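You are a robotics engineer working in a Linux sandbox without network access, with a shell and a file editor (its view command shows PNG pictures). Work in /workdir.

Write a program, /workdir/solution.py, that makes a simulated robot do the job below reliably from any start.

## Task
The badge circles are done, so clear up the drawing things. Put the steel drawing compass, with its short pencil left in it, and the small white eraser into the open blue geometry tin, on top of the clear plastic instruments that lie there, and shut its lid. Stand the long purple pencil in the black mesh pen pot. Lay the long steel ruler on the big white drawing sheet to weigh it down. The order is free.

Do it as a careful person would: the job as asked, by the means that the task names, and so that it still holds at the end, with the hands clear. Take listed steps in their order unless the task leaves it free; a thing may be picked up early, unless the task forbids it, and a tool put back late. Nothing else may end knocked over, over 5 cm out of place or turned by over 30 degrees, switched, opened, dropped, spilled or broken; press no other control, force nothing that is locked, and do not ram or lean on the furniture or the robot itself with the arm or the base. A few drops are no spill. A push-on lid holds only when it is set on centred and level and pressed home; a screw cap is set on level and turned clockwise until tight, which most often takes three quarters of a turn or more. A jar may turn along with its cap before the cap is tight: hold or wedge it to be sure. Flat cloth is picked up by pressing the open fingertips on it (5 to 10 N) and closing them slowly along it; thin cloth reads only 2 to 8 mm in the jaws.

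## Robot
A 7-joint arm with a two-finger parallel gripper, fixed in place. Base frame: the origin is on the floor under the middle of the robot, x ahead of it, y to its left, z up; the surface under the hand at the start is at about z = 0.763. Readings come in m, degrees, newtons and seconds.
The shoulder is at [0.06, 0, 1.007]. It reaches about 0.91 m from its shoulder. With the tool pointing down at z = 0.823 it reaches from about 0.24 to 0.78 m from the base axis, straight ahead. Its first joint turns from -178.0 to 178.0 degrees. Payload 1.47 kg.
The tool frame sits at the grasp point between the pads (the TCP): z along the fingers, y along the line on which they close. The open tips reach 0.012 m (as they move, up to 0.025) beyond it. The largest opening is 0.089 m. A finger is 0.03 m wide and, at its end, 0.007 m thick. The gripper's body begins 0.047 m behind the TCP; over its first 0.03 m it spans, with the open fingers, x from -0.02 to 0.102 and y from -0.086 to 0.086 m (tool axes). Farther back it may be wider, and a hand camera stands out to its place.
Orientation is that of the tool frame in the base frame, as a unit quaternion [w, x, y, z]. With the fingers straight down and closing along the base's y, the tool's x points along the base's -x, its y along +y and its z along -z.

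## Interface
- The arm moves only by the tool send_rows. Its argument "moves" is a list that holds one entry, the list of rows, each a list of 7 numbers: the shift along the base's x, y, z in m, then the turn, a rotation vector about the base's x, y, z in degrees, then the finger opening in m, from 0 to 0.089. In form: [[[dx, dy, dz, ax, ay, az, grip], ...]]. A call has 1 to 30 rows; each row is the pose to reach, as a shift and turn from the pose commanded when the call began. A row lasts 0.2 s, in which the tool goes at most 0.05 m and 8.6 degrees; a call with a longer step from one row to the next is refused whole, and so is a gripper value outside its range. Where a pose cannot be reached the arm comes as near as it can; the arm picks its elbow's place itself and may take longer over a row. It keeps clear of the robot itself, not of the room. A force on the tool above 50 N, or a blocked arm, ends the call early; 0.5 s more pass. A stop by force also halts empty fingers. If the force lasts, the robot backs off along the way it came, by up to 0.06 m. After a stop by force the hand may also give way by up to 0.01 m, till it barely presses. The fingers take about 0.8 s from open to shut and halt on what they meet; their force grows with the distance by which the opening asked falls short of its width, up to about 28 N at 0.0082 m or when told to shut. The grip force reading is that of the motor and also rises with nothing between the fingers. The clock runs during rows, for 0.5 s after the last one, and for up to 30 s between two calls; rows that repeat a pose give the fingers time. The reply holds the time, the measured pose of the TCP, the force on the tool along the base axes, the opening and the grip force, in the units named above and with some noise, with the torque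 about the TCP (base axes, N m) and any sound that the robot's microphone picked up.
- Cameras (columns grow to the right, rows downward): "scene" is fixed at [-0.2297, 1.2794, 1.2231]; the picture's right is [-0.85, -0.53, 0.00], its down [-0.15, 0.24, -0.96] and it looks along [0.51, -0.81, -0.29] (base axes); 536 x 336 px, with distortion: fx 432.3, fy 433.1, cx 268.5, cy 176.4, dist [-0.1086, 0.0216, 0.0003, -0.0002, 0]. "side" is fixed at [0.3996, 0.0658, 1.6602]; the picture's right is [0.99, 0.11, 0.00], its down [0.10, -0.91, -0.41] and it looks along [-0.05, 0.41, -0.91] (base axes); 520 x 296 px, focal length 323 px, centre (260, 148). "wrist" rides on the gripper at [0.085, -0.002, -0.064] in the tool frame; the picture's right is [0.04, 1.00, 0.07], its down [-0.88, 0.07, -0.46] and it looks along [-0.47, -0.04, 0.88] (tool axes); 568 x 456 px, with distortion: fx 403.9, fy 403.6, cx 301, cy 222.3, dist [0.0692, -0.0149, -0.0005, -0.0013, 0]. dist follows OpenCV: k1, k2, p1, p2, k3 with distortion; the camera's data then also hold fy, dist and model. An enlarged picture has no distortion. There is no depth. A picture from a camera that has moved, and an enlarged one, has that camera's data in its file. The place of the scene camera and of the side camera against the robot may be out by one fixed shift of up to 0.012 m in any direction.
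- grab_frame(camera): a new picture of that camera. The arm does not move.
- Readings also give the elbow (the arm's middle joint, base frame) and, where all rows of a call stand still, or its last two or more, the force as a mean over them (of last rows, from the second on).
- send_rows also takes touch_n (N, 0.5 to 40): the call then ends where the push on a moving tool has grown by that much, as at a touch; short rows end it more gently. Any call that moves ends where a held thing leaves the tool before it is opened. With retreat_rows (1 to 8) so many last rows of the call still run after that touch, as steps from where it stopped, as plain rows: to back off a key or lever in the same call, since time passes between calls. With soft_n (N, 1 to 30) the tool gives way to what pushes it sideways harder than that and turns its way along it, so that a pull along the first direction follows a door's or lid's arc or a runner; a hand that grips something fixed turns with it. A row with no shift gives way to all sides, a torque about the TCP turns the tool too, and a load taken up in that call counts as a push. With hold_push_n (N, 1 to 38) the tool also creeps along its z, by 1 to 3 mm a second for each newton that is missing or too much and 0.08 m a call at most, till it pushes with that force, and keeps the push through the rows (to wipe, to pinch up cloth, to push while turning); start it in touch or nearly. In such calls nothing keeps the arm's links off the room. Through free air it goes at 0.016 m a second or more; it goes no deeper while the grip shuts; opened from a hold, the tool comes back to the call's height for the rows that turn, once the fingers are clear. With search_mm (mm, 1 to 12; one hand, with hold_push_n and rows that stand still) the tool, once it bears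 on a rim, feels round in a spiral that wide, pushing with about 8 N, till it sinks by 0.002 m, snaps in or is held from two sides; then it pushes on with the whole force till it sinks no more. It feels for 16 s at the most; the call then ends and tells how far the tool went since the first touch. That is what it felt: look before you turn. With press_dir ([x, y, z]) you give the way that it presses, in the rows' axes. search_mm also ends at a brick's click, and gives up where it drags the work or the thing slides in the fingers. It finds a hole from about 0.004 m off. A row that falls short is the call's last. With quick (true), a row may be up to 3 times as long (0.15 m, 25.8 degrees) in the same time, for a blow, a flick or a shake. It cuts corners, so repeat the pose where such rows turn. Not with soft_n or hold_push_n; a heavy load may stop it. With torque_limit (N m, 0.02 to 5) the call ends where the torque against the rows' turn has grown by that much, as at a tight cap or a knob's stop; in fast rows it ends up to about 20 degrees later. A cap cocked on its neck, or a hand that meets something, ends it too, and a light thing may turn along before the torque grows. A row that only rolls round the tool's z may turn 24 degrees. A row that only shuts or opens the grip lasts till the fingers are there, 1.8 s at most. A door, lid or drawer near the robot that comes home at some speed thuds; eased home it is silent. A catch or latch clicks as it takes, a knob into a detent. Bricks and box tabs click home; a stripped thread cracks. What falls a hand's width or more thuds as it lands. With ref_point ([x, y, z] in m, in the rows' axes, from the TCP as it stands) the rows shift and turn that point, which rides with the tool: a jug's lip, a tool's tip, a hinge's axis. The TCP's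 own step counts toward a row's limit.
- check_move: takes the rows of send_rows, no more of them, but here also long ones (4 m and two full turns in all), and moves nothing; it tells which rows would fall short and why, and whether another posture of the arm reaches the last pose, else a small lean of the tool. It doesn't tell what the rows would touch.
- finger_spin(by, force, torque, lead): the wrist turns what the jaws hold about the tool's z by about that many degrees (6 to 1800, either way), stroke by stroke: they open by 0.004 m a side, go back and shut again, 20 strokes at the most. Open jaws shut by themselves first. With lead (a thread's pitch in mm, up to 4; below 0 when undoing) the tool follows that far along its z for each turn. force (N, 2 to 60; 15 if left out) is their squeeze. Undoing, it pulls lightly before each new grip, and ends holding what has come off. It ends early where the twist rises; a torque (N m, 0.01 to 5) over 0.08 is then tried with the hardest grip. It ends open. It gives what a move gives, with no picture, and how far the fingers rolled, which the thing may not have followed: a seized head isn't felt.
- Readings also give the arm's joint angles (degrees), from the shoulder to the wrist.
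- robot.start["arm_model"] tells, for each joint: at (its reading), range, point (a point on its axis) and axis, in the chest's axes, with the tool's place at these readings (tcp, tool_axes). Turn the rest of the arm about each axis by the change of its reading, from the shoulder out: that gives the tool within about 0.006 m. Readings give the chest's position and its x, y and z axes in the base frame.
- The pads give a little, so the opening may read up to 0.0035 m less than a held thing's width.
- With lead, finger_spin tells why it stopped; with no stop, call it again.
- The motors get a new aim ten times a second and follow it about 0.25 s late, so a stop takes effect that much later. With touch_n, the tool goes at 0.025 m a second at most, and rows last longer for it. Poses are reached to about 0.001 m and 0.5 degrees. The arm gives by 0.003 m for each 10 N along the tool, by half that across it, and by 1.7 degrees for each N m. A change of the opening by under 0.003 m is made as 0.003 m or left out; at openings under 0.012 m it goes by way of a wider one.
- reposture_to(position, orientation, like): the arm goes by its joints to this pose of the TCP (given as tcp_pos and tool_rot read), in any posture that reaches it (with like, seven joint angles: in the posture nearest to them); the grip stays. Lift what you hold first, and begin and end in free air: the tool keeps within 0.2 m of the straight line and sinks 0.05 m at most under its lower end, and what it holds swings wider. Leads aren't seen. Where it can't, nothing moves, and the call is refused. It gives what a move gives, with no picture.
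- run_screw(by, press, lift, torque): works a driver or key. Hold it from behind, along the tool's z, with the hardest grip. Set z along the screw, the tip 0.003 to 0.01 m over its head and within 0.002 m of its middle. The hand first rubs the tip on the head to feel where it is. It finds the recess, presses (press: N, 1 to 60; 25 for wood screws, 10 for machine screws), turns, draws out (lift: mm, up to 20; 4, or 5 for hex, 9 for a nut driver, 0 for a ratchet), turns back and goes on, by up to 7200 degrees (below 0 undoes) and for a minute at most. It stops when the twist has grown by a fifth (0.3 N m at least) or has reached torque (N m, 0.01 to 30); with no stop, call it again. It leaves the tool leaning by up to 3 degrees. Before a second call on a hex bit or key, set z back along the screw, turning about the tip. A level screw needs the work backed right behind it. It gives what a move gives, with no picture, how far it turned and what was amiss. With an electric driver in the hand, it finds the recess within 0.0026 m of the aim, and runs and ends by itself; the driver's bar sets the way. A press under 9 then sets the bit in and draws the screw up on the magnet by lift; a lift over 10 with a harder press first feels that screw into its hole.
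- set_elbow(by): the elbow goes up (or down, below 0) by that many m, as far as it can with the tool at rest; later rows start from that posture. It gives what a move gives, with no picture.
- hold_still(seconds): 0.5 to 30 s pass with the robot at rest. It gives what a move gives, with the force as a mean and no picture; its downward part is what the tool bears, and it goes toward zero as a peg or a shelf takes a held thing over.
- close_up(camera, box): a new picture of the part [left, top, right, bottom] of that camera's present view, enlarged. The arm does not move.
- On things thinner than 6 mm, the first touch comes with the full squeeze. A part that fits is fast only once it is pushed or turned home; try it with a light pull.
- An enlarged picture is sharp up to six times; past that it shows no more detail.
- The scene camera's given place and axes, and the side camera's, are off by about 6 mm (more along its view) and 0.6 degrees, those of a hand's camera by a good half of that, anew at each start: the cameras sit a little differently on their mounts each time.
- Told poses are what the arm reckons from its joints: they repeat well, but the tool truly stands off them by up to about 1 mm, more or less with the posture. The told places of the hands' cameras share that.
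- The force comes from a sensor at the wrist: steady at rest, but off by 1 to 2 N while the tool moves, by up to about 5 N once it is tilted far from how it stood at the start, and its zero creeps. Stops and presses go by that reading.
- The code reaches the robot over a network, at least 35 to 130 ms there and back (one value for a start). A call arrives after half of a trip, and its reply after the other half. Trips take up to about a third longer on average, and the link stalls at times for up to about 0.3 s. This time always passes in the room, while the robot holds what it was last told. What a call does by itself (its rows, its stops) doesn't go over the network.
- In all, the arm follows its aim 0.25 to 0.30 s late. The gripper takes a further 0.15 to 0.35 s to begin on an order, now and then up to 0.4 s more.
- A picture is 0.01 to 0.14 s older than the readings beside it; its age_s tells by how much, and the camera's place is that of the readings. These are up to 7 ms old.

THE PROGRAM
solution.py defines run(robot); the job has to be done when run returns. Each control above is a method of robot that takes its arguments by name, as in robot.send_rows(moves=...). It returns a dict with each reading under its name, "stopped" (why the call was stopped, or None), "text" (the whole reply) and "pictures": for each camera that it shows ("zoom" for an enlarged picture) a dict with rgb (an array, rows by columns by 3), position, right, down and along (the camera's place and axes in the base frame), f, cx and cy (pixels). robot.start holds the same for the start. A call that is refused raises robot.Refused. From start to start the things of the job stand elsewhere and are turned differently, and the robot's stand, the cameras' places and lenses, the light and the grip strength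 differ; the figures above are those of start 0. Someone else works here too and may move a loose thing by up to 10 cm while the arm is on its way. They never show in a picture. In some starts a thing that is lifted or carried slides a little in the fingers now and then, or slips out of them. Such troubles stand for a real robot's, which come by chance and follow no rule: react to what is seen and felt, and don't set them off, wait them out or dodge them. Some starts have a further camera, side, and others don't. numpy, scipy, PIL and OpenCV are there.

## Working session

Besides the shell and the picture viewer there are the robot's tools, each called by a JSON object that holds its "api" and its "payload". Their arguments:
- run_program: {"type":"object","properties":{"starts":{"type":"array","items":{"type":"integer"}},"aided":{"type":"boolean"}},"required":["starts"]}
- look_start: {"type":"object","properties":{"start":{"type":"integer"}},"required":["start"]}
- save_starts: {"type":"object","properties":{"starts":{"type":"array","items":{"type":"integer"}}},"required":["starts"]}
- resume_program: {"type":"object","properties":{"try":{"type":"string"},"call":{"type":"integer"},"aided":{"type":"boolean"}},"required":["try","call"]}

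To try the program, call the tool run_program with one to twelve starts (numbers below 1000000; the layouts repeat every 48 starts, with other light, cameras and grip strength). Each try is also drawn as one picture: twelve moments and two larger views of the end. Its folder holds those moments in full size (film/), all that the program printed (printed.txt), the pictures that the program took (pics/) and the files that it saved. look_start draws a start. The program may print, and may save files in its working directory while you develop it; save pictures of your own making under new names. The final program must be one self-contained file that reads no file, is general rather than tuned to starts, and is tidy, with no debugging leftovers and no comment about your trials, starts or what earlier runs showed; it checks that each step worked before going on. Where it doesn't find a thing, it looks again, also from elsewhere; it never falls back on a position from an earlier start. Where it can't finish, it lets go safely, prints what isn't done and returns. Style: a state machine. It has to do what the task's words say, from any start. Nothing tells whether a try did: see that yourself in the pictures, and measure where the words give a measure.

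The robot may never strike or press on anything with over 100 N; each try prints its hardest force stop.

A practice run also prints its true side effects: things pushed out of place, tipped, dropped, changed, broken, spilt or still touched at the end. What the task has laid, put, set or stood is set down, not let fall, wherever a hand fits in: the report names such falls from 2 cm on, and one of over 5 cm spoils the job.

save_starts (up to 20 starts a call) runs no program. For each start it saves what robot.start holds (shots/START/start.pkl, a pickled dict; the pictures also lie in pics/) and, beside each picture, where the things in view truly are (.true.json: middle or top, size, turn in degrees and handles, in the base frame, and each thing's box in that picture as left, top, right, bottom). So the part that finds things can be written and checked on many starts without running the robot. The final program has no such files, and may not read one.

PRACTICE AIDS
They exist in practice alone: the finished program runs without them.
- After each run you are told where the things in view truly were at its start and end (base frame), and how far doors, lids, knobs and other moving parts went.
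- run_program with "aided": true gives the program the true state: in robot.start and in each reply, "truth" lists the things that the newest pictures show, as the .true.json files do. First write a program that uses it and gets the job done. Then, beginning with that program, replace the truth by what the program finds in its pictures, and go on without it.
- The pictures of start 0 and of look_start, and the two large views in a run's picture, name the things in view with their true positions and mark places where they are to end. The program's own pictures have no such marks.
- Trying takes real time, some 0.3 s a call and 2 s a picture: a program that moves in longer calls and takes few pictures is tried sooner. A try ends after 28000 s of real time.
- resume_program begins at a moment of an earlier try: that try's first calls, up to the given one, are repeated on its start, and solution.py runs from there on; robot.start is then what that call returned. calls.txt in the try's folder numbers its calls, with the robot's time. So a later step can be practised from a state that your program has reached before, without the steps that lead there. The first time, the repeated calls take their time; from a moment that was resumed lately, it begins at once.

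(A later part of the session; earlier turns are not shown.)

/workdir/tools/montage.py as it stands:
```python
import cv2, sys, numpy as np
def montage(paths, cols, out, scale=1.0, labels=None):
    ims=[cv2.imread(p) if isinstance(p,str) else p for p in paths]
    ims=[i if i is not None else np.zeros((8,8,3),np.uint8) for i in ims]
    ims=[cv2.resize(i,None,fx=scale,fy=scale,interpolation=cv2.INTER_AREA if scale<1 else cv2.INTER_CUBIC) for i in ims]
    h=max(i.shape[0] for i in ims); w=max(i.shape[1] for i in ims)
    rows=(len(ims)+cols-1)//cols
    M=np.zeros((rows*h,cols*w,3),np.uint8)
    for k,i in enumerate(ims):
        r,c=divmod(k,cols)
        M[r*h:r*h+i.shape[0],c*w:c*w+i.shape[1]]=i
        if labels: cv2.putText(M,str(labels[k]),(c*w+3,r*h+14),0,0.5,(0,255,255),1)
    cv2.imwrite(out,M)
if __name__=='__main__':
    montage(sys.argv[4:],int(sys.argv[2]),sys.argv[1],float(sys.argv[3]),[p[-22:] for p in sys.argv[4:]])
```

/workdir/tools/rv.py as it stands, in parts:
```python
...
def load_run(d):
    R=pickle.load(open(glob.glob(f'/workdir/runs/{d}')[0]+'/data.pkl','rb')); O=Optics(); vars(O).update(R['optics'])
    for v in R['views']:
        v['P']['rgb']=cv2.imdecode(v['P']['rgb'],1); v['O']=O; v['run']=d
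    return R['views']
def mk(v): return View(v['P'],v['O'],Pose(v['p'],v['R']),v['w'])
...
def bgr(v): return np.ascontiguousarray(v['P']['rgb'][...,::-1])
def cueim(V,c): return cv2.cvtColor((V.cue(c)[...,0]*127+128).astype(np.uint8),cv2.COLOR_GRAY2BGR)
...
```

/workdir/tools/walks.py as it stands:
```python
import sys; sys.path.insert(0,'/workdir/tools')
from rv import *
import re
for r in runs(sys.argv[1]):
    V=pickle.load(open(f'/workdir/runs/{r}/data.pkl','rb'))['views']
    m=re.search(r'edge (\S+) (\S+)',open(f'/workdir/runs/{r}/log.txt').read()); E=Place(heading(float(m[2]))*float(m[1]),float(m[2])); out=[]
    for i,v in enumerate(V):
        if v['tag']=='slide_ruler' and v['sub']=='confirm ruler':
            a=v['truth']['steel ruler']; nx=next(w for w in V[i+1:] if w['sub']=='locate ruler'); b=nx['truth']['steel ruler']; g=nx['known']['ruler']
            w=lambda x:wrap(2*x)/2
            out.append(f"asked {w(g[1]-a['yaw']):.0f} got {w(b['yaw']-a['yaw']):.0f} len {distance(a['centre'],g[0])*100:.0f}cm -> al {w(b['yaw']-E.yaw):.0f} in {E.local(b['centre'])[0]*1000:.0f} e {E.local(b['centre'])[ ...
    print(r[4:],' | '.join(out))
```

{"api": "run_program", "payload": {"starts": [53,60,64,65,66,67,68,69,70,71,72,73], "aided": true}}

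```text
start 53: the program ran to its end; ended at 429 s after 248 calls; force stops 0; side effects: none; picture: runs/024_start53/film.png
truly, at the start (base frame, m): drawing compass middle [0.627, 0.431, 0.767], turned -68.0 degrees; geometry tin inside top [0.594, 0.186, 0.763], turned 107.0 degrees; eraser middle [0.722, 0.226, 0.767], turned 102.0 degrees; geometry tin lid middle [0.547, 0.172, 0.831], turned to 93.4 degrees (shut 0.0, open 115.0); long pencil middle [0.361, 0.387, 0.765], turned 107.0 degrees; pen pot top [0.283, 0.528, 0.765], turned -92.0 degrees; steel ruler middle [0.31, 0.285, 0.762], turned -48.0 degrees; drawing sheet middle [0.477, 0.627, 0.761], its own corners [[0.303, 0.678, 0.761], [0.488, 0.446, 0.761], [0.652, 0.576, 0.761], [0.467, 0.809, 0.761]], 100% lying open; pen pot middle [0.283, 0.528, 0.81], turned -92.0 degrees; compass head middle [0.588, 0.44, 0.767], turned to 11.8 degrees (shut 0.0, open 48.0); compass needle leg middle [0.626, 0.452, 0.765], turned to 23.6 degrees (shut 6.0, open 90.0); set square middle [0.579, 0.237, 0.764], turned 107.0 degrees; short pencil middle [0.643, 0.423, 0.767], turned 7.0 degrees; geometry tin middle [0.594, 0.186, 0.772], turned 107.0 degrees; compass clamp nut middle [0.661, 0.417, 0.767], turned to 0.0 degrees (shut 0.0, open 180.0)
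truly, at the end (base frame, m): drawing compass middle [0.607, 0.172, 0.77], turned 35.0 degrees; geometry tin inside top [0.594, 0.186, 0.763], turned 107.0 degrees; eraser middle [0.577, 0.249, 0.77], turned 17.0 degrees; geometry tin lid middle [0.597, 0.187, 0.784], turned to -0.0 degrees (shut 0.0, open 115.0); long pencil middle [0.274, 0.535, 0.833], turned -42.0 degrees; pen pot top [0.283, 0.528, 0.765], turned -92.0 degrees; steel ruler middle [0.483, 0.639, 0.762], turned -26.0 degrees; drawing sheet middle [0.477, 0.626, 0.761], its own corners [[0.302, 0.676, 0.761], [0.488, 0.445, 0.761], [0.652, 0.577, 0.761], [0.465, 0.808, 0.761]], 100% lying open; pen pot middle [0.283, 0.528, 0.81], turned -92.0 degrees; paper offcut middle [0.259, 0.812, 0.761], its own corners [[0.22, 0.817, 0.761], [0.288, 0.786, 0.761], [0.298, 0.807, 0.761], [0.23, 0.839, 0.761]], 100% lying open
truly, parts that move: geometry tin lid turns from 0 (shut) to 115 (open) degrees: 93.4 at the start, -0 to 110.7 on the way, -0 at the end; compass head turns from 0 (shut) to 48 (open) degrees: 11.8 at the start, 11.8 to 11.8 on the way, 11.8 at the end; compass needle leg turns from 6 (shut) to 90 (open) degrees: 23.6 at the start, 23.6 to 23.6 on the way, 23.6 at the end; compass clamp nut turns from 0 (shut) to 180 (open) degrees: 0 at the start, 0 to 0 on the way, 0 at the end; glue stick knob turns from 0 (shut) to 180 (open) degrees: -0 at the start, -0 to -0 on the way, -0 at the end
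[137 slide_ruler] ruler: the ruler is no longer where it was

start 60: the program ran to its end; ended at 424 s after 225 calls; force stops 0; side effects: none; picture: runs/024_start60/film.png
truly, at the start (base frame, m): drawing compass middle [0.571, 0.381, 0.773], turned -56.0 degrees; geometry tin inside top [0.512, 0.133, 0.769], turned 141.0 degrees; eraser middle [0.694, 0.259, 0.773], turned 177.0 degrees; geometry tin lid middle [0.483, 0.097, 0.838], turned to 89.3 degrees (shut 0.0, open 115.0); long pencil middle [0.346, 0.352, 0.771], turned 46.0 degrees; pen pot top [0.178, 0.385, 0.771], turned -67.0 degrees; steel ruler middle [0.398, 0.088, 0.768], turned -58.0 degrees; drawing sheet middle [0.415, 0.582, 0.768], its own corners [[0.238, 0.622, 0.768], [0.436, 0.401, 0.768], [0.592, 0.541, 0.768], [0.394, 0.762, 0.768]], 100% lying open; pen pot middle [0.178, 0.385, 0.816], turned -67.0 degrees; compass head middle [0.531, 0.383, 0.773], turned to 11.8 degrees (shut 0.0, open 48.0); set square middle [0.471, 0.166, 0.77], turned 141.0 degrees; left table drawer middle [0.288, 0.451, 0.673], slid to 0.0 (shut 0.0, open 0.3); compass needle leg middle [0.565, 0.402, 0.771], turned to 23.6 degrees (shut 6.0, open 90.0)
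truly, at the end (base frame, m): drawing compass middle [0.499, 0.143, 0.776], turned -113.0 degrees; geometry tin inside top [0.514, 0.134, 0.769], turned 140.0 degrees; eraser middle [0.564, 0.095, 0.777], turned -130.0 degrees; geometry tin lid middle [0.516, 0.136, 0.79], turned to -0.0 degrees (shut 0.0, open 115.0); long pencil middle [0.169, 0.393, 0.838], turned -39.0 degrees; pen pot top [0.178, 0.385, 0.771], turned -67.0 degrees; steel ruler middle [0.421, 0.591, 0.768], turned -21.0 degrees; drawing sheet middle [0.415, 0.582, 0.768], its own corners [[0.238, 0.621, 0.768], [0.438, 0.401, 0.768], [0.593, 0.542, 0.768], [0.393, 0.762, 0.768]], 100% lying open; pen pot middle [0.178, 0.385, 0.816], turned -67.0 degrees; left table drawer middle [0.288, 0.451, 0.673], slid to 0.0 (shut 0.0, open 0.3); compass head middle [0.478, 0.177, 0.776], turned to 11.8 degrees (shut 0.0, open 48.0)
truly, parts that move: geometry tin lid turns from 0 (shut) to 115 (open) degrees: 89.3 at the start, -0 to 109.6 on the way, -0 at the end; compass head turns from 0 (shut) to 48 (open) degrees: 11.8 at the start, 11.8 to 11.8 on the way, 11.8 at the end; left table drawer slides from 0 (shut) to 300 (open) mm: 0 at the start, 0 to 0 on the way, 0 at the end; compass needle leg turns from 6 (shut) to 90 (open) degrees: 23.6 at the start, 23.6 to 23.6 on the way, 23.6 at the end; compass clamp nut turns from 0 (shut) to 180 (open) degrees: 0 at the start, 0 to 0 on the way, 0 at the end

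start 64: the program ran to its end; ended at 397 s after 226 calls; force stops 0; side effects: none; picture: runs/024_start64/film.png
truly, at the start (base frame, m): drawing compass middle [0.536, 0.493, 0.773], turned -37.0 degrees; geometry tin inside top [0.489, 0.261, 0.769], turned -168.0 degrees; eraser middle [0.703, 0.378, 0.773], turned -178.0 degrees; geometry tin lid middle [0.5, 0.212, 0.837], turned to 94.4 degrees (shut 0.0, open 115.0); long pencil middle [0.334, 0.414, 0.771], turned -45.0 degrees; pen pot top [0.098, 0.571, 0.771], turned -42.0 degrees; steel ruler middle [0.102, 0.384, 0.768], turned -42.0 degrees; drawing sheet middle [0.351, 0.657, 0.767], its own corners [[0.17, 0.672, 0.767], [0.398, 0.481, 0.767], [0.533, 0.642, 0.767], [0.305, 0.833, 0.767]], 100% lying open; set square middle [0.437, 0.25, 0.77], turned -168.0 degrees; geometry tin middle [0.489, 0.261, 0.778], turned -168.0 degrees; protractor middle [0.527, 0.269, 0.77], turned -166.0 degrees
truly, at the end (base frame, m): drawing compass middle [0.474, 0.256, 0.776], turned -60.0 degrees; geometry tin inside top [0.489, 0.261, 0.769], turned -168.0 degrees; eraser middle [0.551, 0.276, 0.777], turned -77.0 degrees; geometry tin lid middle [0.489, 0.264, 0.79], turned to -0.0 degrees (shut 0.0, open 115.0); long pencil middle [0.075, 0.58, 0.848], turned 155.0 degrees; pen pot top [0.098, 0.571, 0.771], turned -41.0 degrees; steel ruler middle [0.364, 0.662, 0.768], turned -66.0 degrees; drawing sheet middle [0.352, 0.657, 0.768], its own corners [[0.17, 0.673, 0.767], [0.397, 0.482, 0.768], [0.533, 0.642, 0.767], [0.305, 0.833, 0.767]], 100% lying open; pen pot middle [0.098, 0.571, 0.816], turned -41.0 degrees; left table drawer middle [0.245, 0.51, 0.672], slid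 to 0.0 (shut 0.0, open 0.3); paper offcut middle [0.101, 0.795, 0.767], its own corners [[0.061, 0.792, 0.767], [0.134, 0.775, 0.767], [0.14, 0.798, 0.767], [0.067, 0.815, 0.767]], 100% lying open
truly, parts that move: geometry tin lid turns from 0 (shut) to 115 (open) degrees: 94.4 at the start, -0 to 109.9 on the way, -0 at the end; right table drawer slides from 0 (shut) to 300 (open) mm: 0 at the start, 0 to 0 on the way, 0 at the end; compass head turns from 0 (shut) to 48 (open) degrees: 11.8 at the start, 11.8 to 11.8 on the way, 11.8 at the end; compass needle leg turns from 6 (shut) to 90 (open) degrees: 23.6 at the start, 23.6 to 23.6 on the way, 23.6 at the end; compass clamp nut turns from 0 (shut) to 180 (open) degrees: 0 at the start, 0 to 0 on the way, 0 at the end; left table drawer slides from 0 (shut) to 300 (open) mm: 0 at the start, 0 to 0 on the way, 0 at the end; glue stick knob turns from 0 (shut) to 180 (open) degrees: -0 at the start, -0 to -0 on the way, -0 at the end

start 65: the program ran to its end; ended at 436 s after 262 calls; force stops 0; side effects: none; picture: runs/024_start65/film.png
truly, at the start (base frame, m): drawing compass middle [0.585, 0.501, 0.768], turned -39.0 degrees; geometry tin inside top [0.538, 0.161, 0.765], turned 89.0 degrees; eraser middle [0.754, 0.395, 0.769], turned -83.0 degrees; geometry tin lid middle [0.481, 0.162, 0.832], turned to 102.3 degrees (shut 0.0, open 115.0); long pencil middle [0.371, 0.448, 0.767], turned 47.0 degrees; pen pot top [0.253, 0.542, 0.767], turned 35.0 degrees; steel ruler middle [0.265, 0.357, 0.763], turned 141.0 degrees; drawing sheet middle [0.411, 0.685, 0.763], its own corners [[0.231, 0.709, 0.763], [0.448, 0.507, 0.763], [0.591, 0.66, 0.763], [0.373, 0.863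, 0.763]], 100% lying open; geometry tin middle [0.538, 0.161, 0.774], turned 89.0 degrees; set square middle [0.539, 0.214, 0.766], turned 89.0 degrees; protractor middle [0.537, 0.122, 0.766], turned 91.0 degrees; compass head middle [0.546, 0.491, 0.769], turned to 11.8 degrees (shut 0.0, open 48.0); short pencil middle [0.603, 0.503, 0.769], turned 36.0 degrees; pen pot middle [0.253, 0.542, 0.812], turned 35.0 degrees; compass needle leg middle [0.573, 0.52, 0.767], turned to 23.6 degrees (shut 6.0, open 90.0); compass clamp nut middle [0.621, 0.506, 0.769], turned to 0.0 degrees (shut 0.0, open 180.0)
truly, at the end (base frame, m): drawing compass middle [0.546, 0.144, 0.772], turned 18.0 degrees; geometry tin inside top [0.538, 0.161, 0.765], turned 89.0 degrees; eraser middle [0.541, 0.224, 0.772], turned -1.0 degrees; geometry tin lid middle [0.541, 0.161, 0.786], turned to -0.0 degrees (shut 0.0, open 115.0); long pencil middle [0.245, 0.552, 0.835], turned -41.0 degrees; pen pot top [0.253, 0.542, 0.767], turned 35.0 degrees; steel ruler middle [0.412, 0.699, 0.764], turned 161.0 degrees; drawing sheet middle [0.411, 0.685, 0.763], its own corners [[0.231, 0.709, 0.763], [0.448, 0.507, 0.763], [0.591, 0.66, 0.763], [0.374, 0.863, 0.763]], 100% lying open; pen pot middle [0.253, 0.542, 0.812], turned 35.0 degrees; left table drawer middle [0.297, 0.543, 0.668], slid to 0.0 (shut 0.0, open 0.3)
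truly, parts that move: geometry tin lid turns from 0 (shut) to 115 (open) degrees: 102.3 at the start, -0 to 111 on the way, -0 at the end; compass head turns from 0 (shut) to 48 (open) degrees: 11.8 at the start, 11.8 to 11.8 on the way, 11.8 at the end; compass needle leg turns from 6 (shut) to 90 (open) degrees: 23.6 at the start, 23.6 to 23.6 on the way, 23.6 at the end; compass clamp nut turns from 0 (shut) to 180 (open) degrees: 0 at the start, 0 to 0 on the way, 0 at the end; left table drawer slides from 0 (shut) to 300 (open) mm: 0 at the start, 0 to 0 on the way, 0 at the end; glue stick knob turns from 0 (shut) to 180 (open) degrees: -0 at the start, -0 to -0 on the way, -0 at the end
[146 slide_ruler] ruler: the ruler is no longer where it was

start 66: the program ran to its end; ended at 381 s after 218 calls; force stops 0; side effects: none; picture: runs/024_start66/film.png
truly, at the start (base frame, m): drawing compass middle [0.628, 0.428, 0.773], turned -64.0 degrees; geometry tin inside top [0.582, 0.252, 0.769], turned 93.0 degrees; eraser middle [0.809, 0.264, 0.773], turned -22.0 degrees; geometry tin lid middle [0.527, 0.249, 0.836], turned to 100.0 degrees (shut 0.0, open 115.0); long pencil middle [0.464, 0.375, 0.771], turned 41.0 degrees; pen pot top [0.283, 0.523, 0.771], turned 130.0 degrees; steel ruler middle [0.433, 0.173, 0.768], turned 122.0 degrees; drawing sheet middle [0.487, 0.641, 0.767], its own corners [[0.312, 0.692, 0.767], [0.497, 0.459, 0.767], [0.661, 0.589, 0.767], [0.477, 0.822, 0.767]], 100% lying open; geometry tin middle [0.582, 0.252, 0.778], turned 93.0 degrees; protractor middle [0.584, 0.213, 0.77], turned 95.0 degrees; set square middle [0.58, 0.305, 0.77], turned 93.0 degrees; pen pot middle [0.283, 0.523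, 0.816], turned 130.0 degrees; compass head middle [0.589, 0.435, 0.773], turned to 11.8 degrees (shut 0.0, open 48.0)
truly, at the end (base frame, m): drawing compass middle [0.593, 0.237, 0.776], turned 22.0 degrees; geometry tin inside top [0.583, 0.252, 0.769], turned 93.0 degrees; eraser middle [0.579, 0.315, 0.776], turned 4.0 degrees; geometry tin lid middle [0.586, 0.253, 0.79], turned to -0.0 degrees (shut 0.0, open 115.0); long pencil middle [0.276, 0.534, 0.838], turned -46.0 degrees; pen pot top [0.283, 0.523, 0.771], turned 130.0 degrees; steel ruler middle [0.497, 0.642, 0.768], turned 100.0 degrees; drawing sheet middle [0.49, 0.64, 0.767], its own corners [[0.315, 0.688, 0.767], [0.504, 0.459, 0.767], [0.666, 0.593, 0.767], [0.476, 0.821, 0.772]], 100% lying open; pen pot middle [0.283, 0.523, 0.816], turned 130.0 degrees
truly, parts that move: geometry tin lid turns from 0 (shut) to 115 (open) degrees: 100 at the start, -0 to 110.8 on the way, -0 at the end; compass head turns from 0 (shut) to 48 (open) degrees: 11.8 at the start, 11.8 to 11.8 on the way, 11.8 at the end; compass needle leg turns from 6 (shut) to 90 (open) degrees: 23.6 at the start, 23.6 to 23.6 on the way, 23.6 at the end; compass clamp nut turns from 0 (shut) to 180 (open) degrees: 0 at the start, 0 to 0 on the way, 0 at the end; silver safety pin point turns from 0 (shut) to 28 (open) degrees: 0 at the start, 0 to 0 on the way, 0 at the end

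start 67: the program ran to its end; ended at 620 s after 420 calls; force stops 0; side effects: none; picture: runs/024_start67/film.png
truly, at the start (base frame, m): drawing compass middle [0.567, 0.472, 0.768], turned -46.0 degrees; geometry tin inside top [0.526, 0.259, 0.764], turned 139.0 degrees; eraser middle [0.767, 0.332, 0.768], turned 115.0 degrees; geometry tin lid middle [0.483, 0.21, 0.829], turned to 112.2 degrees (shut 0.0, open 115.0); long pencil middle [0.358, 0.42, 0.766], turned -58.0 degrees; pen pot top [0.257, 0.528, 0.766], turned 29.0 degrees; steel ruler middle [0.208, 0.43, 0.763], turned 145.0 degrees; drawing sheet middle [0.42, 0.673, 0.763], its own corners [[0.242, 0.712, 0.763], [0.443, 0.493, 0.763], [0.597, 0.635, 0.763], [0.397, 0.854, 0.763]], 100% lying open; pen pot middle [0.257, 0.528, 0.811], turned 29.0 degrees; compass head middle [0.527, 0.466, 0.768], turned to 11.8 degrees (shut 0.0, open 48.0)
truly, at the end (base frame, m): drawing compass middle [0.513, 0.27, 0.771], turned -113.0 degrees; geometry tin inside top [0.527, 0.26, 0.764], turned 139.0 degrees; eraser middle [0.576, 0.219, 0.772], turned 50.0 degrees; geometry tin lid middle [0.529, 0.263, 0.785], turned to -0.0 degrees (shut 0.0, open 115.0); long pencil middle [0.245, 0.536, 0.836], turned 140.0 degrees; pen pot top [0.257, 0.528, 0.766], turned 29.0 degrees; steel ruler middle [0.208, 0.43, 0.763], turned 145.0 degrees; drawing sheet middle [0.42, 0.673, 0.763], its own corners [[0.242, 0.712, 0.763], [0.443, 0.493, 0.763], [0.597, 0.635, 0.763], [0.397, 0.854, 0.763]], 100% lying open; pen pot middle [0.257, 0.528, 0.811], turned 29.0 degrees; left table drawer middle [0.295, 0.541, 0.668], slid to 0.0 (shut 0.0, open 0.3); compass head middle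 [0.492, 0.305, 0.771], turned to 11.8 degrees (shut 0.0, open 48.0); set square middle [0.487, 0.295, 0.765], turned 139.0 degrees; compass needle leg middle [0.527, 0.286, 0.769], turned to 23.6 degrees (shut 6.0, open 90.0); short pencil middle [0.519, 0.253, 0.771], turned -38.0 degrees; geometry tin middle [0.527, 0.26, 0.773], turned 139.0 degrees
truly, parts that move: geometry tin lid turns from 0 (shut) to 115 (open) degrees: 112.2 at the start, -0 to 112.3 on the way, -0 at the end; compass head turns from 0 (shut) to 48 (open) degrees: 11.8 at the start, 11.8 to 11.8 on the way, 11.8 at the end; right table drawer slides from 0 (shut) to 300 (open) mm: 0 at the start, 0 to 0 on the way, 0 at the end; compass needle leg turns from 6 (shut) to 90 (open) degrees: 23.6 at the start, 23.6 to 23.6 on the way, 23.6 at the end; compass clamp nut turns from 0 (shut) to 180 (open) degrees: 0 at the start, 0 to 0 on the way, 0 at the end; stapler arm turns from 0 (shut) to 6 (open) degrees: -0 at the start, -0 to -0 on the way, -0 at the end; glue stick knob turns from 0 (shut) to 180 (open) degrees: -0 at the start, -0 to -0 on the way, -0 at the end; left table drawer slides from 0 (shut) to 300 (open) mm: 0 at the start, 0 to 0 on the way, 0 at the end
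[92 shut_lid] lid: the tin is no longer where it was
[137 slide_ruler] ruler: the hand cannot lead it to the edge
[166 slide_ruler] ruler: the hand cannot lead it to the edge
[195 slide_ruler] ruler: the hand cannot lead it to the edge
[222 slide_ruler] ruler: the hand cannot lead it to the edge
[249 slide_ruler] ruler: the hand cannot lead it to the edge
[277 slide_ruler] ruler: the hand cannot lead it to the edge
[304 slide_ruler] ruler: the hand cannot lead it to the edge
[332 slide_ruler] ruler: the hand cannot lead it to the edge
[361 slide_ruler] ruler: the hand cannot lead it to the edge
[388 slide_ruler] ruler: the hand cannot lead it to the edge
[420 withdraw] Not done: the ruler is not on the drawing sheet.

start 68: the program ran to its end; ended at 411 s after 228 calls; force stops 0; side effects: none; picture: runs/024_start68/film.png
truly, at the start (base frame, m): drawing compass middle [0.58, 0.4, 0.771], turned -62.0 degrees; geometry tin inside top [0.531, 0.182, 0.767], turned 137.0 degrees; eraser middle [0.777, 0.293, 0.771], turned 173.0 degrees; geometry tin lid middle [0.493, 0.142, 0.834], turned to 100.0 degrees (shut 0.0, open 115.0); long pencil middle [0.422, 0.338, 0.769], turned 26.0 degrees; pen pot top [0.226, 0.397, 0.769], turned -42.0 degrees; steel ruler middle [0.415, 0.151, 0.766], turned 143.0 degrees; drawing sheet middle [0.435, 0.609, 0.765], its own corners [[0.259, 0.653, 0.765], [0.453, 0.428, 0.765], [0.612, 0.565, 0.765], [0.418, 0.79, 0.765]], 100% lying open; pen pot middle [0.226, 0.397, 0.814], turned -42.0 degrees; set square middle [0.493, 0.219, 0.768], turned 137.0 degrees; compass head middle [0.541, 0.406, 0.771], turned to 11.8 degrees (shut 0.0, open 48.0); geometry tin middle [0.531, 0.182, 0.776],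 turned 137.0 degrees; compass needle leg middle [0.577, 0.421, 0.769], turned to 23.6 degrees (shut 6.0, open 90.0); short pencil middle [0.597, 0.394, 0.771], turned 13.0 degrees; protractor middle [0.56, 0.155, 0.768], turned 139.0 degrees
truly, at the end (base frame, m): drawing compass middle [0.518, 0.193, 0.774], turned -116.0 degrees; geometry tin inside top [0.532, 0.182, 0.767], turned 137.0 degrees; eraser middle [0.578, 0.139, 0.775], turned -133.0 degrees; geometry tin lid middle [0.534, 0.185, 0.788], turned to -0.0 degrees (shut 0.0, open 115.0); long pencil middle [0.218, 0.405, 0.836], turned -42.0 degrees; pen pot top [0.227, 0.397, 0.769], turned -42.0 degrees; steel ruler middle [0.438, 0.616, 0.766], turned 157.0 degrees; drawing sheet middle [0.435, 0.609, 0.765], its own corners [[0.259, 0.653, 0.765], [0.453, 0.428, 0.765], [0.612, 0.566, 0.765], [0.417, 0.79, 0.765]], 100% lying open; pen pot middle [0.227, 0.397, 0.814], turned -42.0 degrees; compass head middle [0.499, 0.228, 0.774], turned to 11.8 degrees (shut 0.0, open 48.0); left table drawer middle [0.306, 0.481, 0.67], slid to 0.0 (shut 0.0, open 0.3); set square middle [0.493, 0.219, 0.768], turned 137.0 degrees; short pencil middle [0.523, 0.175, 0.774], turned -40.0 degrees; compass needle leg middle [0.533, 0.208, 0.772], turned to 23.6 degrees (shut 6.0, open 90.0)
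truly, parts that move: geometry tin lid turns from 0 (shut) to 115 (open) degrees: 100 at the start, -0 to 110.3 on the way, -0 at the end; compass head turns from 0 (shut) to 48 (open) degrees: 11.8 at the start, 11.8 to 11.8 on the way, 11.8 at the end; compass needle leg turns from 6 (shut) to 90 (open) degrees: 23.6 at the start, 23.6 to 23.6 on the way, 23.6 at the end; right table drawer slides from 0 (shut) to 300 (open) mm: 0 at the start, 0 to 0 on the way, 0 at the end; compass clamp nut turns from 0 (shut) to 180 (open) degrees: 0 at the start, 0 to 0 on the way, 0 at the end; glue stick knob turns from 0 (shut) to 180 (open) degrees: -0 at the start, -0 to -0 on the way, -0 at the end; stapler arm turns from 0 (shut) to 6 (open) degrees: -0 at the start, -0 to -0 on the way, -0 at the end; left table drawer slides from 0 (shut) to 300 (open) mm: 0 at the start, 0 to 0 on the way, 0 at the end

start 69: the program ran to its end; ended at 1194 s after 801 calls; force stops 0; side effects: none; picture: runs/024_start69/film.png
truly, at the start (base frame, m): drawing compass middle [0.53, 0.429, 0.768], turned -63.0 degrees; geometry tin inside top [0.492, 0.199, 0.764], turned 154.0 degrees; eraser middle [0.634, 0.322, 0.768], turned 176.0 degrees; geometry tin lid middle [0.471, 0.156, 0.832], turned to 92.6 degrees (shut 0.0, open 115.0); long pencil middle [0.335, 0.329, 0.766], turned -102.0 degrees; pen pot top [0.063, 0.554, 0.766], turned 85.0 degrees; steel ruler middle [0.233, 0.254, 0.763], turned -47.0 degrees; drawing sheet middle [0.367, 0.61, 0.762], its own corners [[0.189, 0.646, 0.762], [0.393, 0.43, 0.762], [0.545, 0.575, 0.762], [0.341, 0.79, 0.762]], 100% lying open; pen pot middle [0.063, 0.554, 0.811], turned 85.0 degrees; paper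 offcut middle [0.134, 0.776, 0.762], its own corners [[0.094, 0.778, 0.762], [0.165, 0.752, 0.762], [0.173, 0.774, 0.762], [0.103, 0.8, 0.762]], 100% lying open
truly, at the end (base frame, m): drawing compass middle [0.487, 0.206, 0.771], turned -100.0 degrees; geometry tin inside top [0.502, 0.2, 0.764], turned 152.0 degrees; eraser middle [0.559, 0.173, 0.772], turned -118.0 degrees; geometry tin lid middle [0.504, 0.203, 0.785], turned to -0.0 degrees (shut 0.0, open 115.0); long pencil middle [0.05, 0.559, 0.836], turned 160.0 degrees; pen pot top [0.063, 0.554, 0.766], turned 85.0 degrees; steel ruler middle [0.366, 0.111, 0.763], turned -10.0 degrees; drawing sheet middle [0.367, 0.61, 0.762], its own corners [[0.189, 0.646, 0.762], [0.393, 0.43, 0.762], [0.545, 0.575, 0.762], [0.341, 0.79, 0.762]], 100% lying open; pen pot middle [0.063, 0.554, 0.811], turned 85.0 degrees; paper offcut middle [0.134, 0.776, 0.762], its own corners [[0.094, 0.778, 0.762], [0.165, 0.752, 0.762], [0.173, 0.774, 0.762], [0.103, 0.8, 0.762]], 100% lying open
truly, parts that move: geometry tin lid turns from 0 (shut) to 115 (open) degrees: 92.6 at the start, -0 to 110.2 on the way, -0 at the end; compass head turns from 0 (shut) to 48 (open) degrees: 11.8 at the start, 11.8 to 11.8 on the way, 11.8 at the end; compass needle leg turns from 6 (shut) to 90 (open) degrees: 23.6 at the start, 23.6 to 23.6 on the way, 23.6 at the end; compass clamp nut turns from 0 (shut) to 180 (open) degrees: 0 at the start, 0 to 0 on the way, 0 at the end; glue stick knob turns from 0 (shut) to 180 (open) degrees: -0 at the start, -0 to -0 on the way, -0 at the end
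[92 shut_lid] lid: the tin is no longer where it was
[372 size_up_ruler] ruler: the ruler is not to be seen
[451 size_up_ruler] ruler: the ruler is not to be seen
[531 size_up_ruler] ruler: the ruler is not to be seen
[611 size_up_ruler] ruler: the ruler is not to be seen
[690 size_up_ruler] ruler: the ruler is not to be seen
[769 size_up_ruler] ruler: the ruler is not to be seen
[801 withdraw] Not done: the ruler is not on the drawing sheet.

start 70: the program ran to its end; ended at 389 s after 208 calls; force stops 0; side effects: none; picture: runs/024_start70/film.png
truly, at the start (base frame, m): drawing compass middle [0.519, 0.507, 0.761], turned -58.0 degrees; geometry tin inside top [0.55, 0.222, 0.757], turned 126.0 degrees; eraser middle [0.729, 0.37, 0.761], turned 46.0 degrees; geometry tin lid middle [0.497, 0.184, 0.821], turned to 112.7 degrees (shut 0.0, open 115.0); long pencil middle [0.337, 0.398, 0.759], turned -98.0 degrees; pen pot top [0.029, 0.539, 0.759], turned 47.0 degrees; steel ruler middle [0.268, 0.311, 0.756], turned -38.0 degrees; drawing sheet middle [0.356, 0.691, 0.755], its own corners [[0.175, 0.709, 0.755], [0.399, 0.514, 0.755], [0.537, 0.673, 0.755], [0.312, 0.867, 0.755]], 100% lying open; set square middle [0.519, 0.265, 0.758], turned 126.0 degrees; geometry tin middle [0.55, 0.222, 0.766], turned 126.0 degrees; protractor middle [0.573, 0.191, 0.758], turned 128.0 degrees; short pencil middle [0.536, 0.503, 0.761], turned 17.0 degrees; compass head middle [0.479, 0.51, 0.761], turned to 11.8 degrees (shut 0.0, open 48.0); compass clamp nut middle [0.554, 0.499, 0.761], turned to 0.0 degrees (shut 0.0, open 180.0); compass needle leg middle [0.514, 0.528, 0.759], turned to 23.6 degrees (shut 6.0, open 90.0)
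truly, at the end (base frame, m): geometry tin inside top [0.551, 0.223, 0.757], turned 126.0 degrees; eraser middle [0.59, 0.173, 0.765], turned 36.0 degrees; geometry tin lid middle [0.553, 0.225, 0.778], turned to -0.0 degrees (shut 0.0, open 115.0); long pencil middle [0.014, 0.542, 0.829], turned 163.0 degrees; pen pot top [0.029, 0.539, 0.759], turned 47.0 degrees; steel ruler middle [0.37, 0.694, 0.756], turned -67.0 degrees; drawing sheet middle [0.357, 0.691, 0.756], its own corners [[0.176, 0.706, 0.755], [0.404, 0.516, 0.763], [0.538, 0.676, 0.755], [0.31, 0.867, 0.755]], 100% lying open; pen pot middle [0.029, 0.539, 0.804], turned 47.0 degrees
truly, parts that move: geometry tin lid turns from 0 (shut) to 115 (open) degrees: 112.7 at the start, -0 to 112.8 on the way, -0 at the end; compass head turns from 0 (shut) to 48 (open) degrees: 11.8 at the start, 11.8 to 11.8 on the way, 11.8 at the end; compass clamp nut turns from 0 (shut) to 180 (open) degrees: 0 at the start, 0 to 0 on the way, 0 at the end; compass needle leg turns from 6 (shut) to 90 (open) degrees: 23.6 at the start, 23.6 to 23.6 on the way, 23.6 at the end; stapler arm turns from 0 (shut) to 6 (open) degrees: -0 at the start, -0 to -0 on the way, -0 at the end

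start 71: the program ran to its end; ended at 394 s after 222 calls; force stops 0; side effects: none; picture: runs/024_start71/film.png
truly, at the start (base frame, m): drawing compass middle [0.656, 0.408, 0.765], turned -68.0 degrees; geometry tin inside top [0.532, 0.207, 0.762], turned 107.0 degrees; eraser middle [0.764, 0.188, 0.766], turned 71.0 degrees; geometry tin lid middle [0.489, 0.194, 0.83], turned to 88.2 degrees (shut 0.0, open 115.0); long pencil middle [0.428, 0.32, 0.764], turned -111.0 degrees; pen pot top [0.351, 0.479, 0.764], turned -37.0 degrees; steel ruler middle [0.333, 0.263, 0.76], turned -55.0 degrees; drawing sheet middle [0.527, 0.596, 0.76], its own corners [[0.353, 0.648, 0.76], [0.536, 0.414, 0.76], [0.701, 0.543, 0.76], [0.518, 0.777, 0.76]], 100% lying open; protractor middle [0.544, 0.17, 0.763], turned 109.0 degrees
truly, at the end (base frame, m): drawing compass middle [0.546, 0.192, 0.769], turned 35.0 degrees; geometry tin inside top [0.533, 0.207, 0.762], turned 107.0 degrees; eraser middle [0.516, 0.268, 0.769], turned 16.0 degrees; geometry tin lid middle [0.536, 0.208, 0.783], turned to -0.0 degrees (shut 0.0, open 115.0); long pencil middle [0.337, 0.498, 0.841], turned 128.0 degrees; pen pot top [0.351, 0.479, 0.764], turned -37.0 degrees; steel ruler middle [0.542, 0.598, 0.761], turned -78.0 degrees; drawing sheet middle [0.525, 0.595, 0.76], its own corners [[0.352, 0.651, 0.76], [0.531, 0.414, 0.76], [0.699, 0.54, 0.76], [0.52, 0.777, 0.76]], 100% lying open; pen pot middle [0.351, 0.479, 0.809], turned -37.0 degrees; left table drawer middle [0.392, 0.474, 0.665], slid to 0.0 (shut 0.0, open 0.3); set square middle [0.517, 0.258, 0.763], turned 107.0 degrees; geometry tin middle [0.533, 0.207, 0.771], turned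 107.0 degrees; compass needle leg middle [0.526, 0.186, 0.767], turned to 23.6 degrees (shut 6.0, open 90.0); short pencil middle [0.55, 0.209, 0.769], turned 110.0 degrees; protractor middle [0.544, 0.17, 0.763], turned 109.0 degrees; compass head middle [0.545, 0.152, 0.769], turned to 11.8 degrees (shut 0.0, open 48.0)
truly, parts that move: geometry tin lid turns from 0 (shut) to 115 (open) degrees: 88.2 at the start, -0 to 110.3 on the way, -0 at the end; left table drawer slides from 0 (shut) to 300 (open) mm: 0 at the start, 0 to 0 on the way, 0 at the end; compass head turns from 0 (shut) to 48 (open) degrees: 11.8 at the start, 11.8 to 11.8 on the way, 11.8 at the end; compass needle leg turns from 6 (shut) to 90 (open) degrees: 23.6 at the start, 23.6 to 23.6 on the way, 23.6 at the end; compass clamp nut turns from 0 (shut) to 180 (open) degrees: 0 at the start, 0 to 0 on the way, 0 at the end; right table drawer slides from 0 (shut) to 300 (open) mm: 0 at the start, 0 to 0 on the way, 0 at the end

start 72: the program ran to its end; ended at 381 s after 213 calls; force stops 0; side effects: none; picture: runs/024_start72/film.png
truly, at the start (base frame, m): drawing compass middle [0.51, 0.492, 0.766], turned -28.0 degrees; geometry tin inside top [0.468, 0.174, 0.763], turned 81.0 degrees; eraser middle [0.603, 0.293, 0.767], turned 0.0 degrees; geometry tin lid middle [0.416, 0.182, 0.831], turned to 96.5 degrees (shut 0.0, open 115.0); long pencil middle [0.343, 0.341, 0.764], turned -28.0 degrees; pen pot top [-0.014, 0.648, 0.765], turned 50.0 degrees; steel ruler middle [0.078, 0.485, 0.761], turned -35.0 degrees; drawing sheet middle [0.342, 0.687, 0.761], its own corners [[0.162, 0.714, 0.761], [0.377, 0.509, 0.761], [0.522, 0.66, 0.761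], [0.307, 0.865, 0.761]], 100% lying open; geometry tin middle [0.468, 0.174, 0.772], turned 81.0 degrees; set square middle [0.476, 0.226, 0.764], turned 81.0 degrees; left table drawer middle [0.226, 0.547, 0.666], slid to 0.0 (shut 0.0, open 0.3); compass head middle [0.474, 0.474, 0.766], turned to 11.8 degrees (shut 0.0, open 48.0); protractor middle [0.462, 0.136, 0.764], turned 83.0 degrees; pen pot middle [-0.014, 0.648, 0.81], turned 50.0 degrees
truly, at the end (base frame, m): drawing compass middle [0.474, 0.157, 0.77], turned 9.0 degrees; geometry tin inside top [0.468, 0.174, 0.763], turned 81.0 degrees; eraser middle [0.48, 0.237, 0.77], turned -9.0 degrees; geometry tin lid middle [0.471, 0.174, 0.784], turned to -0.0 degrees (shut 0.0, open 115.0); long pencil middle [-0.026, 0.65, 0.832], turned -13.0 degrees; pen pot top [-0.014, 0.648, 0.765], turned 50.0 degrees; steel ruler middle [0.354, 0.69, 0.762], turned -70.0 degrees; drawing sheet middle [0.342, 0.687, 0.761], its own corners [[0.162, 0.713, 0.761], [0.378, 0.509, 0.761], [0.523, 0.662, 0.761], [0.306, 0.865, 0.761]], 100% lying open; pen pot middle [-0.014, 0.648, 0.81], turned 50.0 degrees; paper offcut middle [0.101, 0.841, 0.761], its own corners [[0.061, 0.84, 0.761], [0.133, 0.818, 0.761], [0.14, 0.841, 0.761], [0.068, 0.863, 0.761]], 100% lying open; left table drawer middle [0.226, 0.547, 0.666], slid to 0.0 (shut 0.0, open 0.3)
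truly, parts that move: geometry tin lid turns from 0 (shut) to 115 (open) degrees: 96.5 at the start, -0 to 110.6 on the way, -0 at the end; left table drawer slides from 0 (shut) to 300 (open) mm: 0 at the start, 0 to 0 on the way, 0 at the end; compass head turns from 0 (shut) to 48 (open) degrees: 11.8 at the start, 11.8 to 11.8 on the way, 11.8 at the end; right table drawer slides from 0 (shut) to 300 (open) mm: 0 at the start, 0 to 0 on the way, 0 at the end; compass needle leg turns from 6 (shut) to 90 (open) degrees: 23.6 at the start, 23.6 to 23.6 on the way, 23.6 at the end; compass clamp nut turns from 0 (shut) to 180 (open) degrees: 0 at the start, 0 to 0 on the way, 0 at the end

start 73: the program ran to its end; ended at 401 s after 229 calls; force stops 0; side effects: none; picture: runs/024_start73/film.png
truly, at the start (base frame, m): drawing compass middle [0.591, 0.425, 0.768], turned -30.0 degrees; geometry tin inside top [0.519, 0.257, 0.765], turned 119.0 degrees; eraser middle [0.771, 0.265, 0.769], turned 97.0 degrees; geometry tin lid middle [0.471, 0.231, 0.832], turned to 100.0 degrees (shut 0.0, open 115.0); long pencil middle [0.381, 0.342, 0.767], turned 58.0 degrees; pen pot top [0.19, 0.526, 0.767], turned 91.0 degrees; steel ruler middle [0.232, 0.362, 0.763], turned 129.0 degrees; drawing sheet middle [0.445, 0.632, 0.763], its own corners [[0.268, 0.675, 0.763], [0.464, 0.451, 0.763], [0.622, 0.59, 0.763], [0.426, 0.813, 0.763]], 100% lying open; geometry tin middle [0.519, 0.257, 0.774], turned 119.0 degrees; set square middle [0.494, 0.303, 0.766], turned 119.0 degrees; protractor middle [0.538, 0.223, 0.766], turned 121.0 degrees; compass head middle [0.554, 0.409, 0.768], turned to 11.8 degrees (shut 0.0, open 48.0);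 compass needle leg middle [0.577, 0.441, 0.767], turned to 23.6 degrees (shut 6.0, open 90.0); short pencil middle [0.608, 0.429, 0.769], turned 45.0 degrees; pen pot middle [0.19, 0.526, 0.812], turned 91.0 degrees
truly, at the end (base frame, m): drawing compass middle [0.534, 0.247, 0.772], turned 47.0 degrees; geometry tin inside top [0.519, 0.257, 0.765], turned 119.0 degrees; eraser middle [0.49, 0.314, 0.772], turned -152.0 degrees; geometry tin lid middle [0.522, 0.259, 0.786], turned to -0.0 degrees (shut 0.0, open 115.0); long pencil middle [0.179, 0.532, 0.834], turned -31.0 degrees; pen pot top [0.19, 0.526, 0.767], turned 91.0 degrees; steel ruler middle [0.458, 0.637, 0.764], turned 106.0 degrees; drawing sheet middle [0.445, 0.632, 0.763], its own corners [[0.268, 0.675, 0.763], [0.463, 0.451, 0.763], [0.621, 0.589, 0.763], [0.426, 0.813, 0.763]], 100% lying open; pen pot middle [0.19, 0.526, 0.812], turned 91.0 degrees; left table drawer middle [0.317, 0.503, 0.668], slid to 0.0 (shut 0.0, open 0.3)
truly, parts that move: geometry tin lid turns from 0 (shut) to 115 (open) degrees: 100 at the start, -0 to 110.4 on the way, -0 at the end; compass head turns from 0 (shut) to 48 (open) degrees: 11.8 at the start, 11.8 to 11.8 on the way, 11.8 at the end; compass needle leg turns from 6 (shut) to 90 (open) degrees: 23.6 at the start, 23.6 to 23.6 on the way, 23.6 at the end; left table drawer slides from 0 (shut) to 300 (open) mm: 0 at the start, 0 to 0 on the way, 0 at the end; compass clamp nut turns from 0 (shut) to 180 (open) degrees: 0 at the start, 0 to 0 on the way, 0 at the end; glue stick knob turns from 0 (shut) to 180 (open) degrees: -0 at the start, -0 to -0 on the way, -0 at the end
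[102 shut_lid] lid: the tin is no longer where it was
```

```bash
cd /workdir && grep -v '   \. ' runs/024_start67/log.txt | sed -n '/STATE size_up_ruler/,$p' | head -14 | cut -c1-200; echo;  grep -v '   \. \|unreachable' runs/024_start69/log.txt | sed -n '/STATE size_up_ruler/,$p' | grep -v 'choose\|sheet' | head -52 | cut -c1-150
```

```text
[113 210s] STATE size_up_ruler ruler
[113 210s]  overview ruler at [0.2091 0.4289] yaw 145 err 1.6mm -0d score 0.75 seen 1.00
[116 217s]  seek size_up_ruler ruler at [0.2087 0.4286] yaw 145 err 1.5mm -0d score 0.86 seen 1.00
[116 217s] STATE slide_ruler ruler
[134 241s]    unreachable would fall short: row 4 (row 4: the arm would meet the robot's body; short by 0.033 m and 22.0 degrees; another posture of the arm reaches the last po
[135 241s]    unreachable would fall short: row 4, 5, 6 (row 4: the arm would meet the robot's body; short by 0.004 m and 3.0 degrees; another posture of the arm reaches the la
[137 241s] PRINT ruler: the hand cannot lead it to the edge
[137 241s] STATE recover ruler
[138 242s] STATE choose ruler
[138 242s] STATE look_at_sheet ruler
[142 247s]  seek look_at_sheet sheet at [0.4206 0.672 ] yaw 132 err 1.7mm -0d score 0.93 seen 1.00
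[142 247s] STATE size_up_ruler ruler
[145 252s]  seek size_up_ruler ruler at [0.2087 0.4286] yaw 145 err 1.5mm -0d score 0.86 seen 1.00
[145 252s] STATE slide_ruler ruler

[112 216s] STATE size_up_ruler ruler
[112 216s]  overview ruler at [0.2321 0.2548] yaw 133 err 1.2mm -0d score 0.79 seen 1.00
[115 222s]  seek size_up_ruler ruler at [0.2316 0.254 ] yaw 133 err 1.4mm -0d score 0.88 seen 1.00
[115 222s] STATE slide_ruler ruler
[152 254s]  confirm ruler at [0.23   0.2554] yaw 133 err 3.3mm -0d score 0.43 seen 0.45 known off 1
[163 284s] STATE size_up_ruler ruler
[166 289s]  seek size_up_ruler ruler at [0.1237 0.3144] yaw 79 err 29.3mm -0d score 0.48 seen 0.95
[167 289s] STATE slide_ruler ruler
[209 321s]  confirm ruler at [0.1245 0.3154] yaw 79 err 28.2mm -0d score 0.18 seen 0.20 known off 29
[216 347s] MOVED drawing compass [0.007 0.001 0.   ] now [0.487, 0.206, 0.771] tcp [0.4066, 0.1072, 0.7869] last seen at call 215
[216 347s] MOVED eraser [0.007 0.    0.   ] now [0.559, 0.173, 0.772] tcp [0.4066, 0.1072, 0.7869] last seen at call 215
[216 347s] MOVED long pencil [0.031 0.005 0.   ] now [0.371, 0.333, 0.766] tcp [0.4066, 0.1072, 0.7869] last seen at call 215
[216 347s] MOVED geometry tin [0.007 0.001 0.   ] now [0.502, 0.2, 0.773] tcp [0.4066, 0.1072, 0.7869] last seen at call 215
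[222 370s] STATE size_up_ruler ruler
[226 377s]  seek size_up_ruler ruler at [0.3608 0.0944] yaw 113 err 1.3mm -0d score 0.73 seen 1.00
[226 377s] STATE slide_ruler ruler
[250 408s]  confirm ruler at [0.3599 0.0958] yaw 113 err 2.8mm -0d score 0.37 seen 0.45 known off 1
[260 435s] STATE size_up_ruler ruler
[264 442s]  seek size_up_ruler ruler at [0.3638 0.0954] yaw 113 err 1.3mm 0d score 0.73 seen 1.00
[264 442s] STATE slide_ruler ruler
[288 473s]  confirm ruler at [0.3626 0.0967] yaw 113 err 2.9mm 0d score 0.38 seen 0.45 known off 1
[298 500s] STATE size_up_ruler ruler
[301 506s]  seek size_up_ruler ruler at [0.4485 0.0963] yaw 170 err 83.8mm -0d score 0.44 seen 0.65
[304 509s]  seek size_up_ruler ruler at [0.3646 0.1117] yaw 170 err 1.6mm -0d score 0.51 seen 1.00
[307 512s]  seek size_up_ruler ruler at [0.4503 0.0958] yaw 170 err 85.6mm -0d score 0.44 seen 0.65
[321 533s]  overview ruler at [0.3658 0.1121] yaw 169 err 1.1mm -1d score 0.55 seen 0.85
[324 538s]  seek size_up_ruler ruler at [0.4518 0.0958] yaw 170 err 87.1mm -0d score 0.44 seen 0.65
[327 541s]  seek size_up_ruler ruler at [0.3643 0.1117] yaw 170 err 1.8mm -0d score 0.51 seen 1.00
[330 544s]  seek size_up_ruler ruler at [0.4508 0.0959] yaw 170 err 86.1mm -0d score 0.44 seen 0.64
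[330 544s]  overview ruler at [0.4598 0.0946] yaw 170 err 95.2mm -0d score 0.41 seen 1.00
[333 548s]  seek size_up_ruler ruler at [0.3646 0.1119] yaw 170 err 1.6mm -0d score 0.52 seen 1.00
[336 552s]  seek size_up_ruler ruler at [0.4483 0.0961] yaw 170 err 83.6mm -0d score 0.44 seen 0.65
[339 554s]  seek size_up_ruler ruler at [0.3648 0.1117] yaw 170 err 1.4mm -0d score 0.50 seen 1.00
[353 572s]  overview ruler at [0.365  0.1116] yaw 170 err 1.2mm -0d score 0.64 seen 1.00
[357 581s]  seek size_up_ruler ruler at [0.447  0.0964] yaw 170 err 82.3mm -0d score 0.45 seen 0.67
[360 584s]  seek size_up_ruler ruler at [0.3645 0.1117] yaw 170 err 1.7mm -0d score 0.50 seen 1.00
[363 587s]  seek size_up_ruler ruler at [0.4729 0.0918] yaw 170 err 108.6mm -0d score 0.45 seen 0.59
[363 587s]  overview ruler at [0.46   0.0943] yaw 170 err 95.5mm -0d score 0.45 seen 1.00
[366 591s]  seek size_up_ruler ruler at [0.3645 0.1117] yaw 170 err 1.7mm -0d score 0.52 seen 1.00
[369 595s]  seek size_up_ruler ruler at [0.4528 0.0954] yaw 170 err 88.2mm -0d score 0.45 seen 0.65
[372 598s]  seek size_up_ruler ruler at [0.3643 0.1118] yaw 170 err 1.8mm -0d score 0.51 seen 1.00
[372 598s] PRINT ruler: the ruler is not to be seen
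[372 598s] STATE recover ruler
[377 606s] STATE size_up_ruler ruler
[380 612s]  seek size_up_ruler ruler at [0.477  0.0911] yaw 170 err 112.7mm -0d score 0.45 seen 0.58
[383 615s]  seek size_up_ruler ruler at [0.3644 0.1114] yaw 170 err 1.7mm -0d score 0.52 seen 1.00
[386 618s]  seek size_up_ruler ruler at [0.476  0.0911] yaw 170 err 111.8mm -0d score 0.44 seen 0.57
[400 640s]  overview ruler at [0.3662 0.1121] yaw 169 err 1.1mm -1d score 0.55 seen 0.86
[403 645s]  seek size_up_ruler ruler at [0.4502 0.0958] yaw 170 err 85.5mm -0d score 0.45 seen 0.65
[406 648s]  seek size_up_ruler ruler at [0.3644 0.1119] yaw 170 err 1.8mm -0d score 0.51 seen 1.00
[409 651s]  seek size_up_ruler ruler at [0.4395 0.0981] yaw 170 err 74.6mm -0d score 0.45 seen 0.69
[409 651s]  overview ruler at [0.4714 0.0924] yaw 169 err 107.1mm -1d score 0.40 seen 1.00
```

```bash
cd /workdir && python3 - <<'E'
import sys; sys.path.insert(0,'tools')
from rv import *
V=load_run('024_start69'); W=load_run('024_start67')
g=lambda V,n:min(V,key=lambda v:abs(v['n']-n))
montage([bgr(g(W,116)),bgr(g(V,166)),bgr(g(V,304)),bgr(g(V,115)),cueim(mk(g(V,166)),'thing'),cueim(mk(g(V,304)),'thing')],3,'tmp/m.png',0.85,None)
E
sed -n '/^\[250 /,/^\[260 /p' runs/024_start69/log.txt | cut -c1-190 | head -14; python3 tools/walks.py '024*' | cut -c1-200
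```

```text
[250 408s]  confirm ruler at [0.3599 0.0958] yaw 113 err 2.8mm -0d score 0.37 seen 0.45 known off 1
[251 411s]    . send_rows 8 5 [0.361, 0.0947, 0.7932] w 0.0 f [0.3, 0.4, 0.0]   q [23, -9, -6, 160, -2, 28, -4]  
[252 413s]    . send_rows 15 3 [0.3611, 0.0947, 0.7872] w 0.0 f [0.2, 0.3, 0.1]   q [23, -7, -6, 160, -2, 27, -4] stopped in row 9: the force on the tool changed by as much as was aske 
[253 414s]    . send_rows 1  [0.3616, 0.0949, 0.7868] w 0.0 f [-3.8, -1.3, 12.2]   q [23, -7, -6, 160, -2, 27, -4]  
[254 420s]    . send_rows 30  [0.3685, 0.1154, 0.7869] w 0.0 f [-0.5, -2.6, 10.6]   q [25, -5, -5, 158, -1, 27, -45]  
[255 425s]    . send_rows 19  [0.3648, 0.1139, 0.7869] w 0.0 f [1.1, 2.4, 8.9]   q [26, -6, -6, 159, -1, 26, -77]  
[256 427s]    . send_rows 5  [0.3621, 0.1119, 0.8222] w 0.0 f [-0.1, 0.1, 0.1]   q [26, -13, -6, 158, -2, 35, -76]  
[256 427s] STATE choose ruler
[256 427s] STATE look_at_sheet ruler
[257 433s]    . send_rows 23  [0.3336, 0.5428, 1.1051] w 0.0888 f [0.1, 0.1, 0.0]   q [41, 4, 23, 100, -3, 48, 2]  
[258 434s]    . reposture_to 0  [0.3333, 0.5428, 1.1055] w 0.0888 f [0.0, 0.4, -0.2]   q [55, 4, 8, 100, -1, 48, 1]  
[259 435s]    . send_rows 2  [0.3333, 0.5427, 1.1053] w 0.0888 f [0.2, 0.5, -0.1]   q [55, 4, 9, 100, -1, 48, 1]  
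[260 435s]  seek look_at_sheet sheet at [0.3668 0.6099] yaw 133 err 0.4mm 0d score 0.91 seen 0.97
start53 asked 0 got 0 len 6cm -> al -88 in 57 e -4 | asked 58 got 52 len 3cm -> al -36 in 33 e -3
start60 asked 56 got 46 len 12cm -> al -55 in 32 e -33
start64 asked -56 got -56 len 7cm -> al 30 in 31 e 9
start65 asked -0 got 0 len 5cm -> al -88 in 82 e -0 | asked 58 got 52 len 5cm -> al -36 in 30 e 0
start66 asked -52 got -43 len 4cm -> al 39 in 31 e -18
start67 
start68 asked 34 got 29 len 11cm -> al -50 in 33 e -27
start69 asked -58 got -54 len 14cm -> al 34 in 32 e 15 | asked -79 got 34 len 36cm -> al 68 in 19 e -19 | asked 67 got 0 len 2cm -> al 68 in 22 e -19 | asked 67 got 57 len 1cm -> al -55 in 34 e -18
start70 asked -61 got -57 len 1cm -> al 34 in 28 e 0
start71 asked -55 got -56 len 1cm -> al 29 in 31 e -0
start72 asked -52 got -49 len 4cm -> al 48 in 28 e 24
start73 asked -56 got -56 len 5cm -> al 30 in 36 e 6
```

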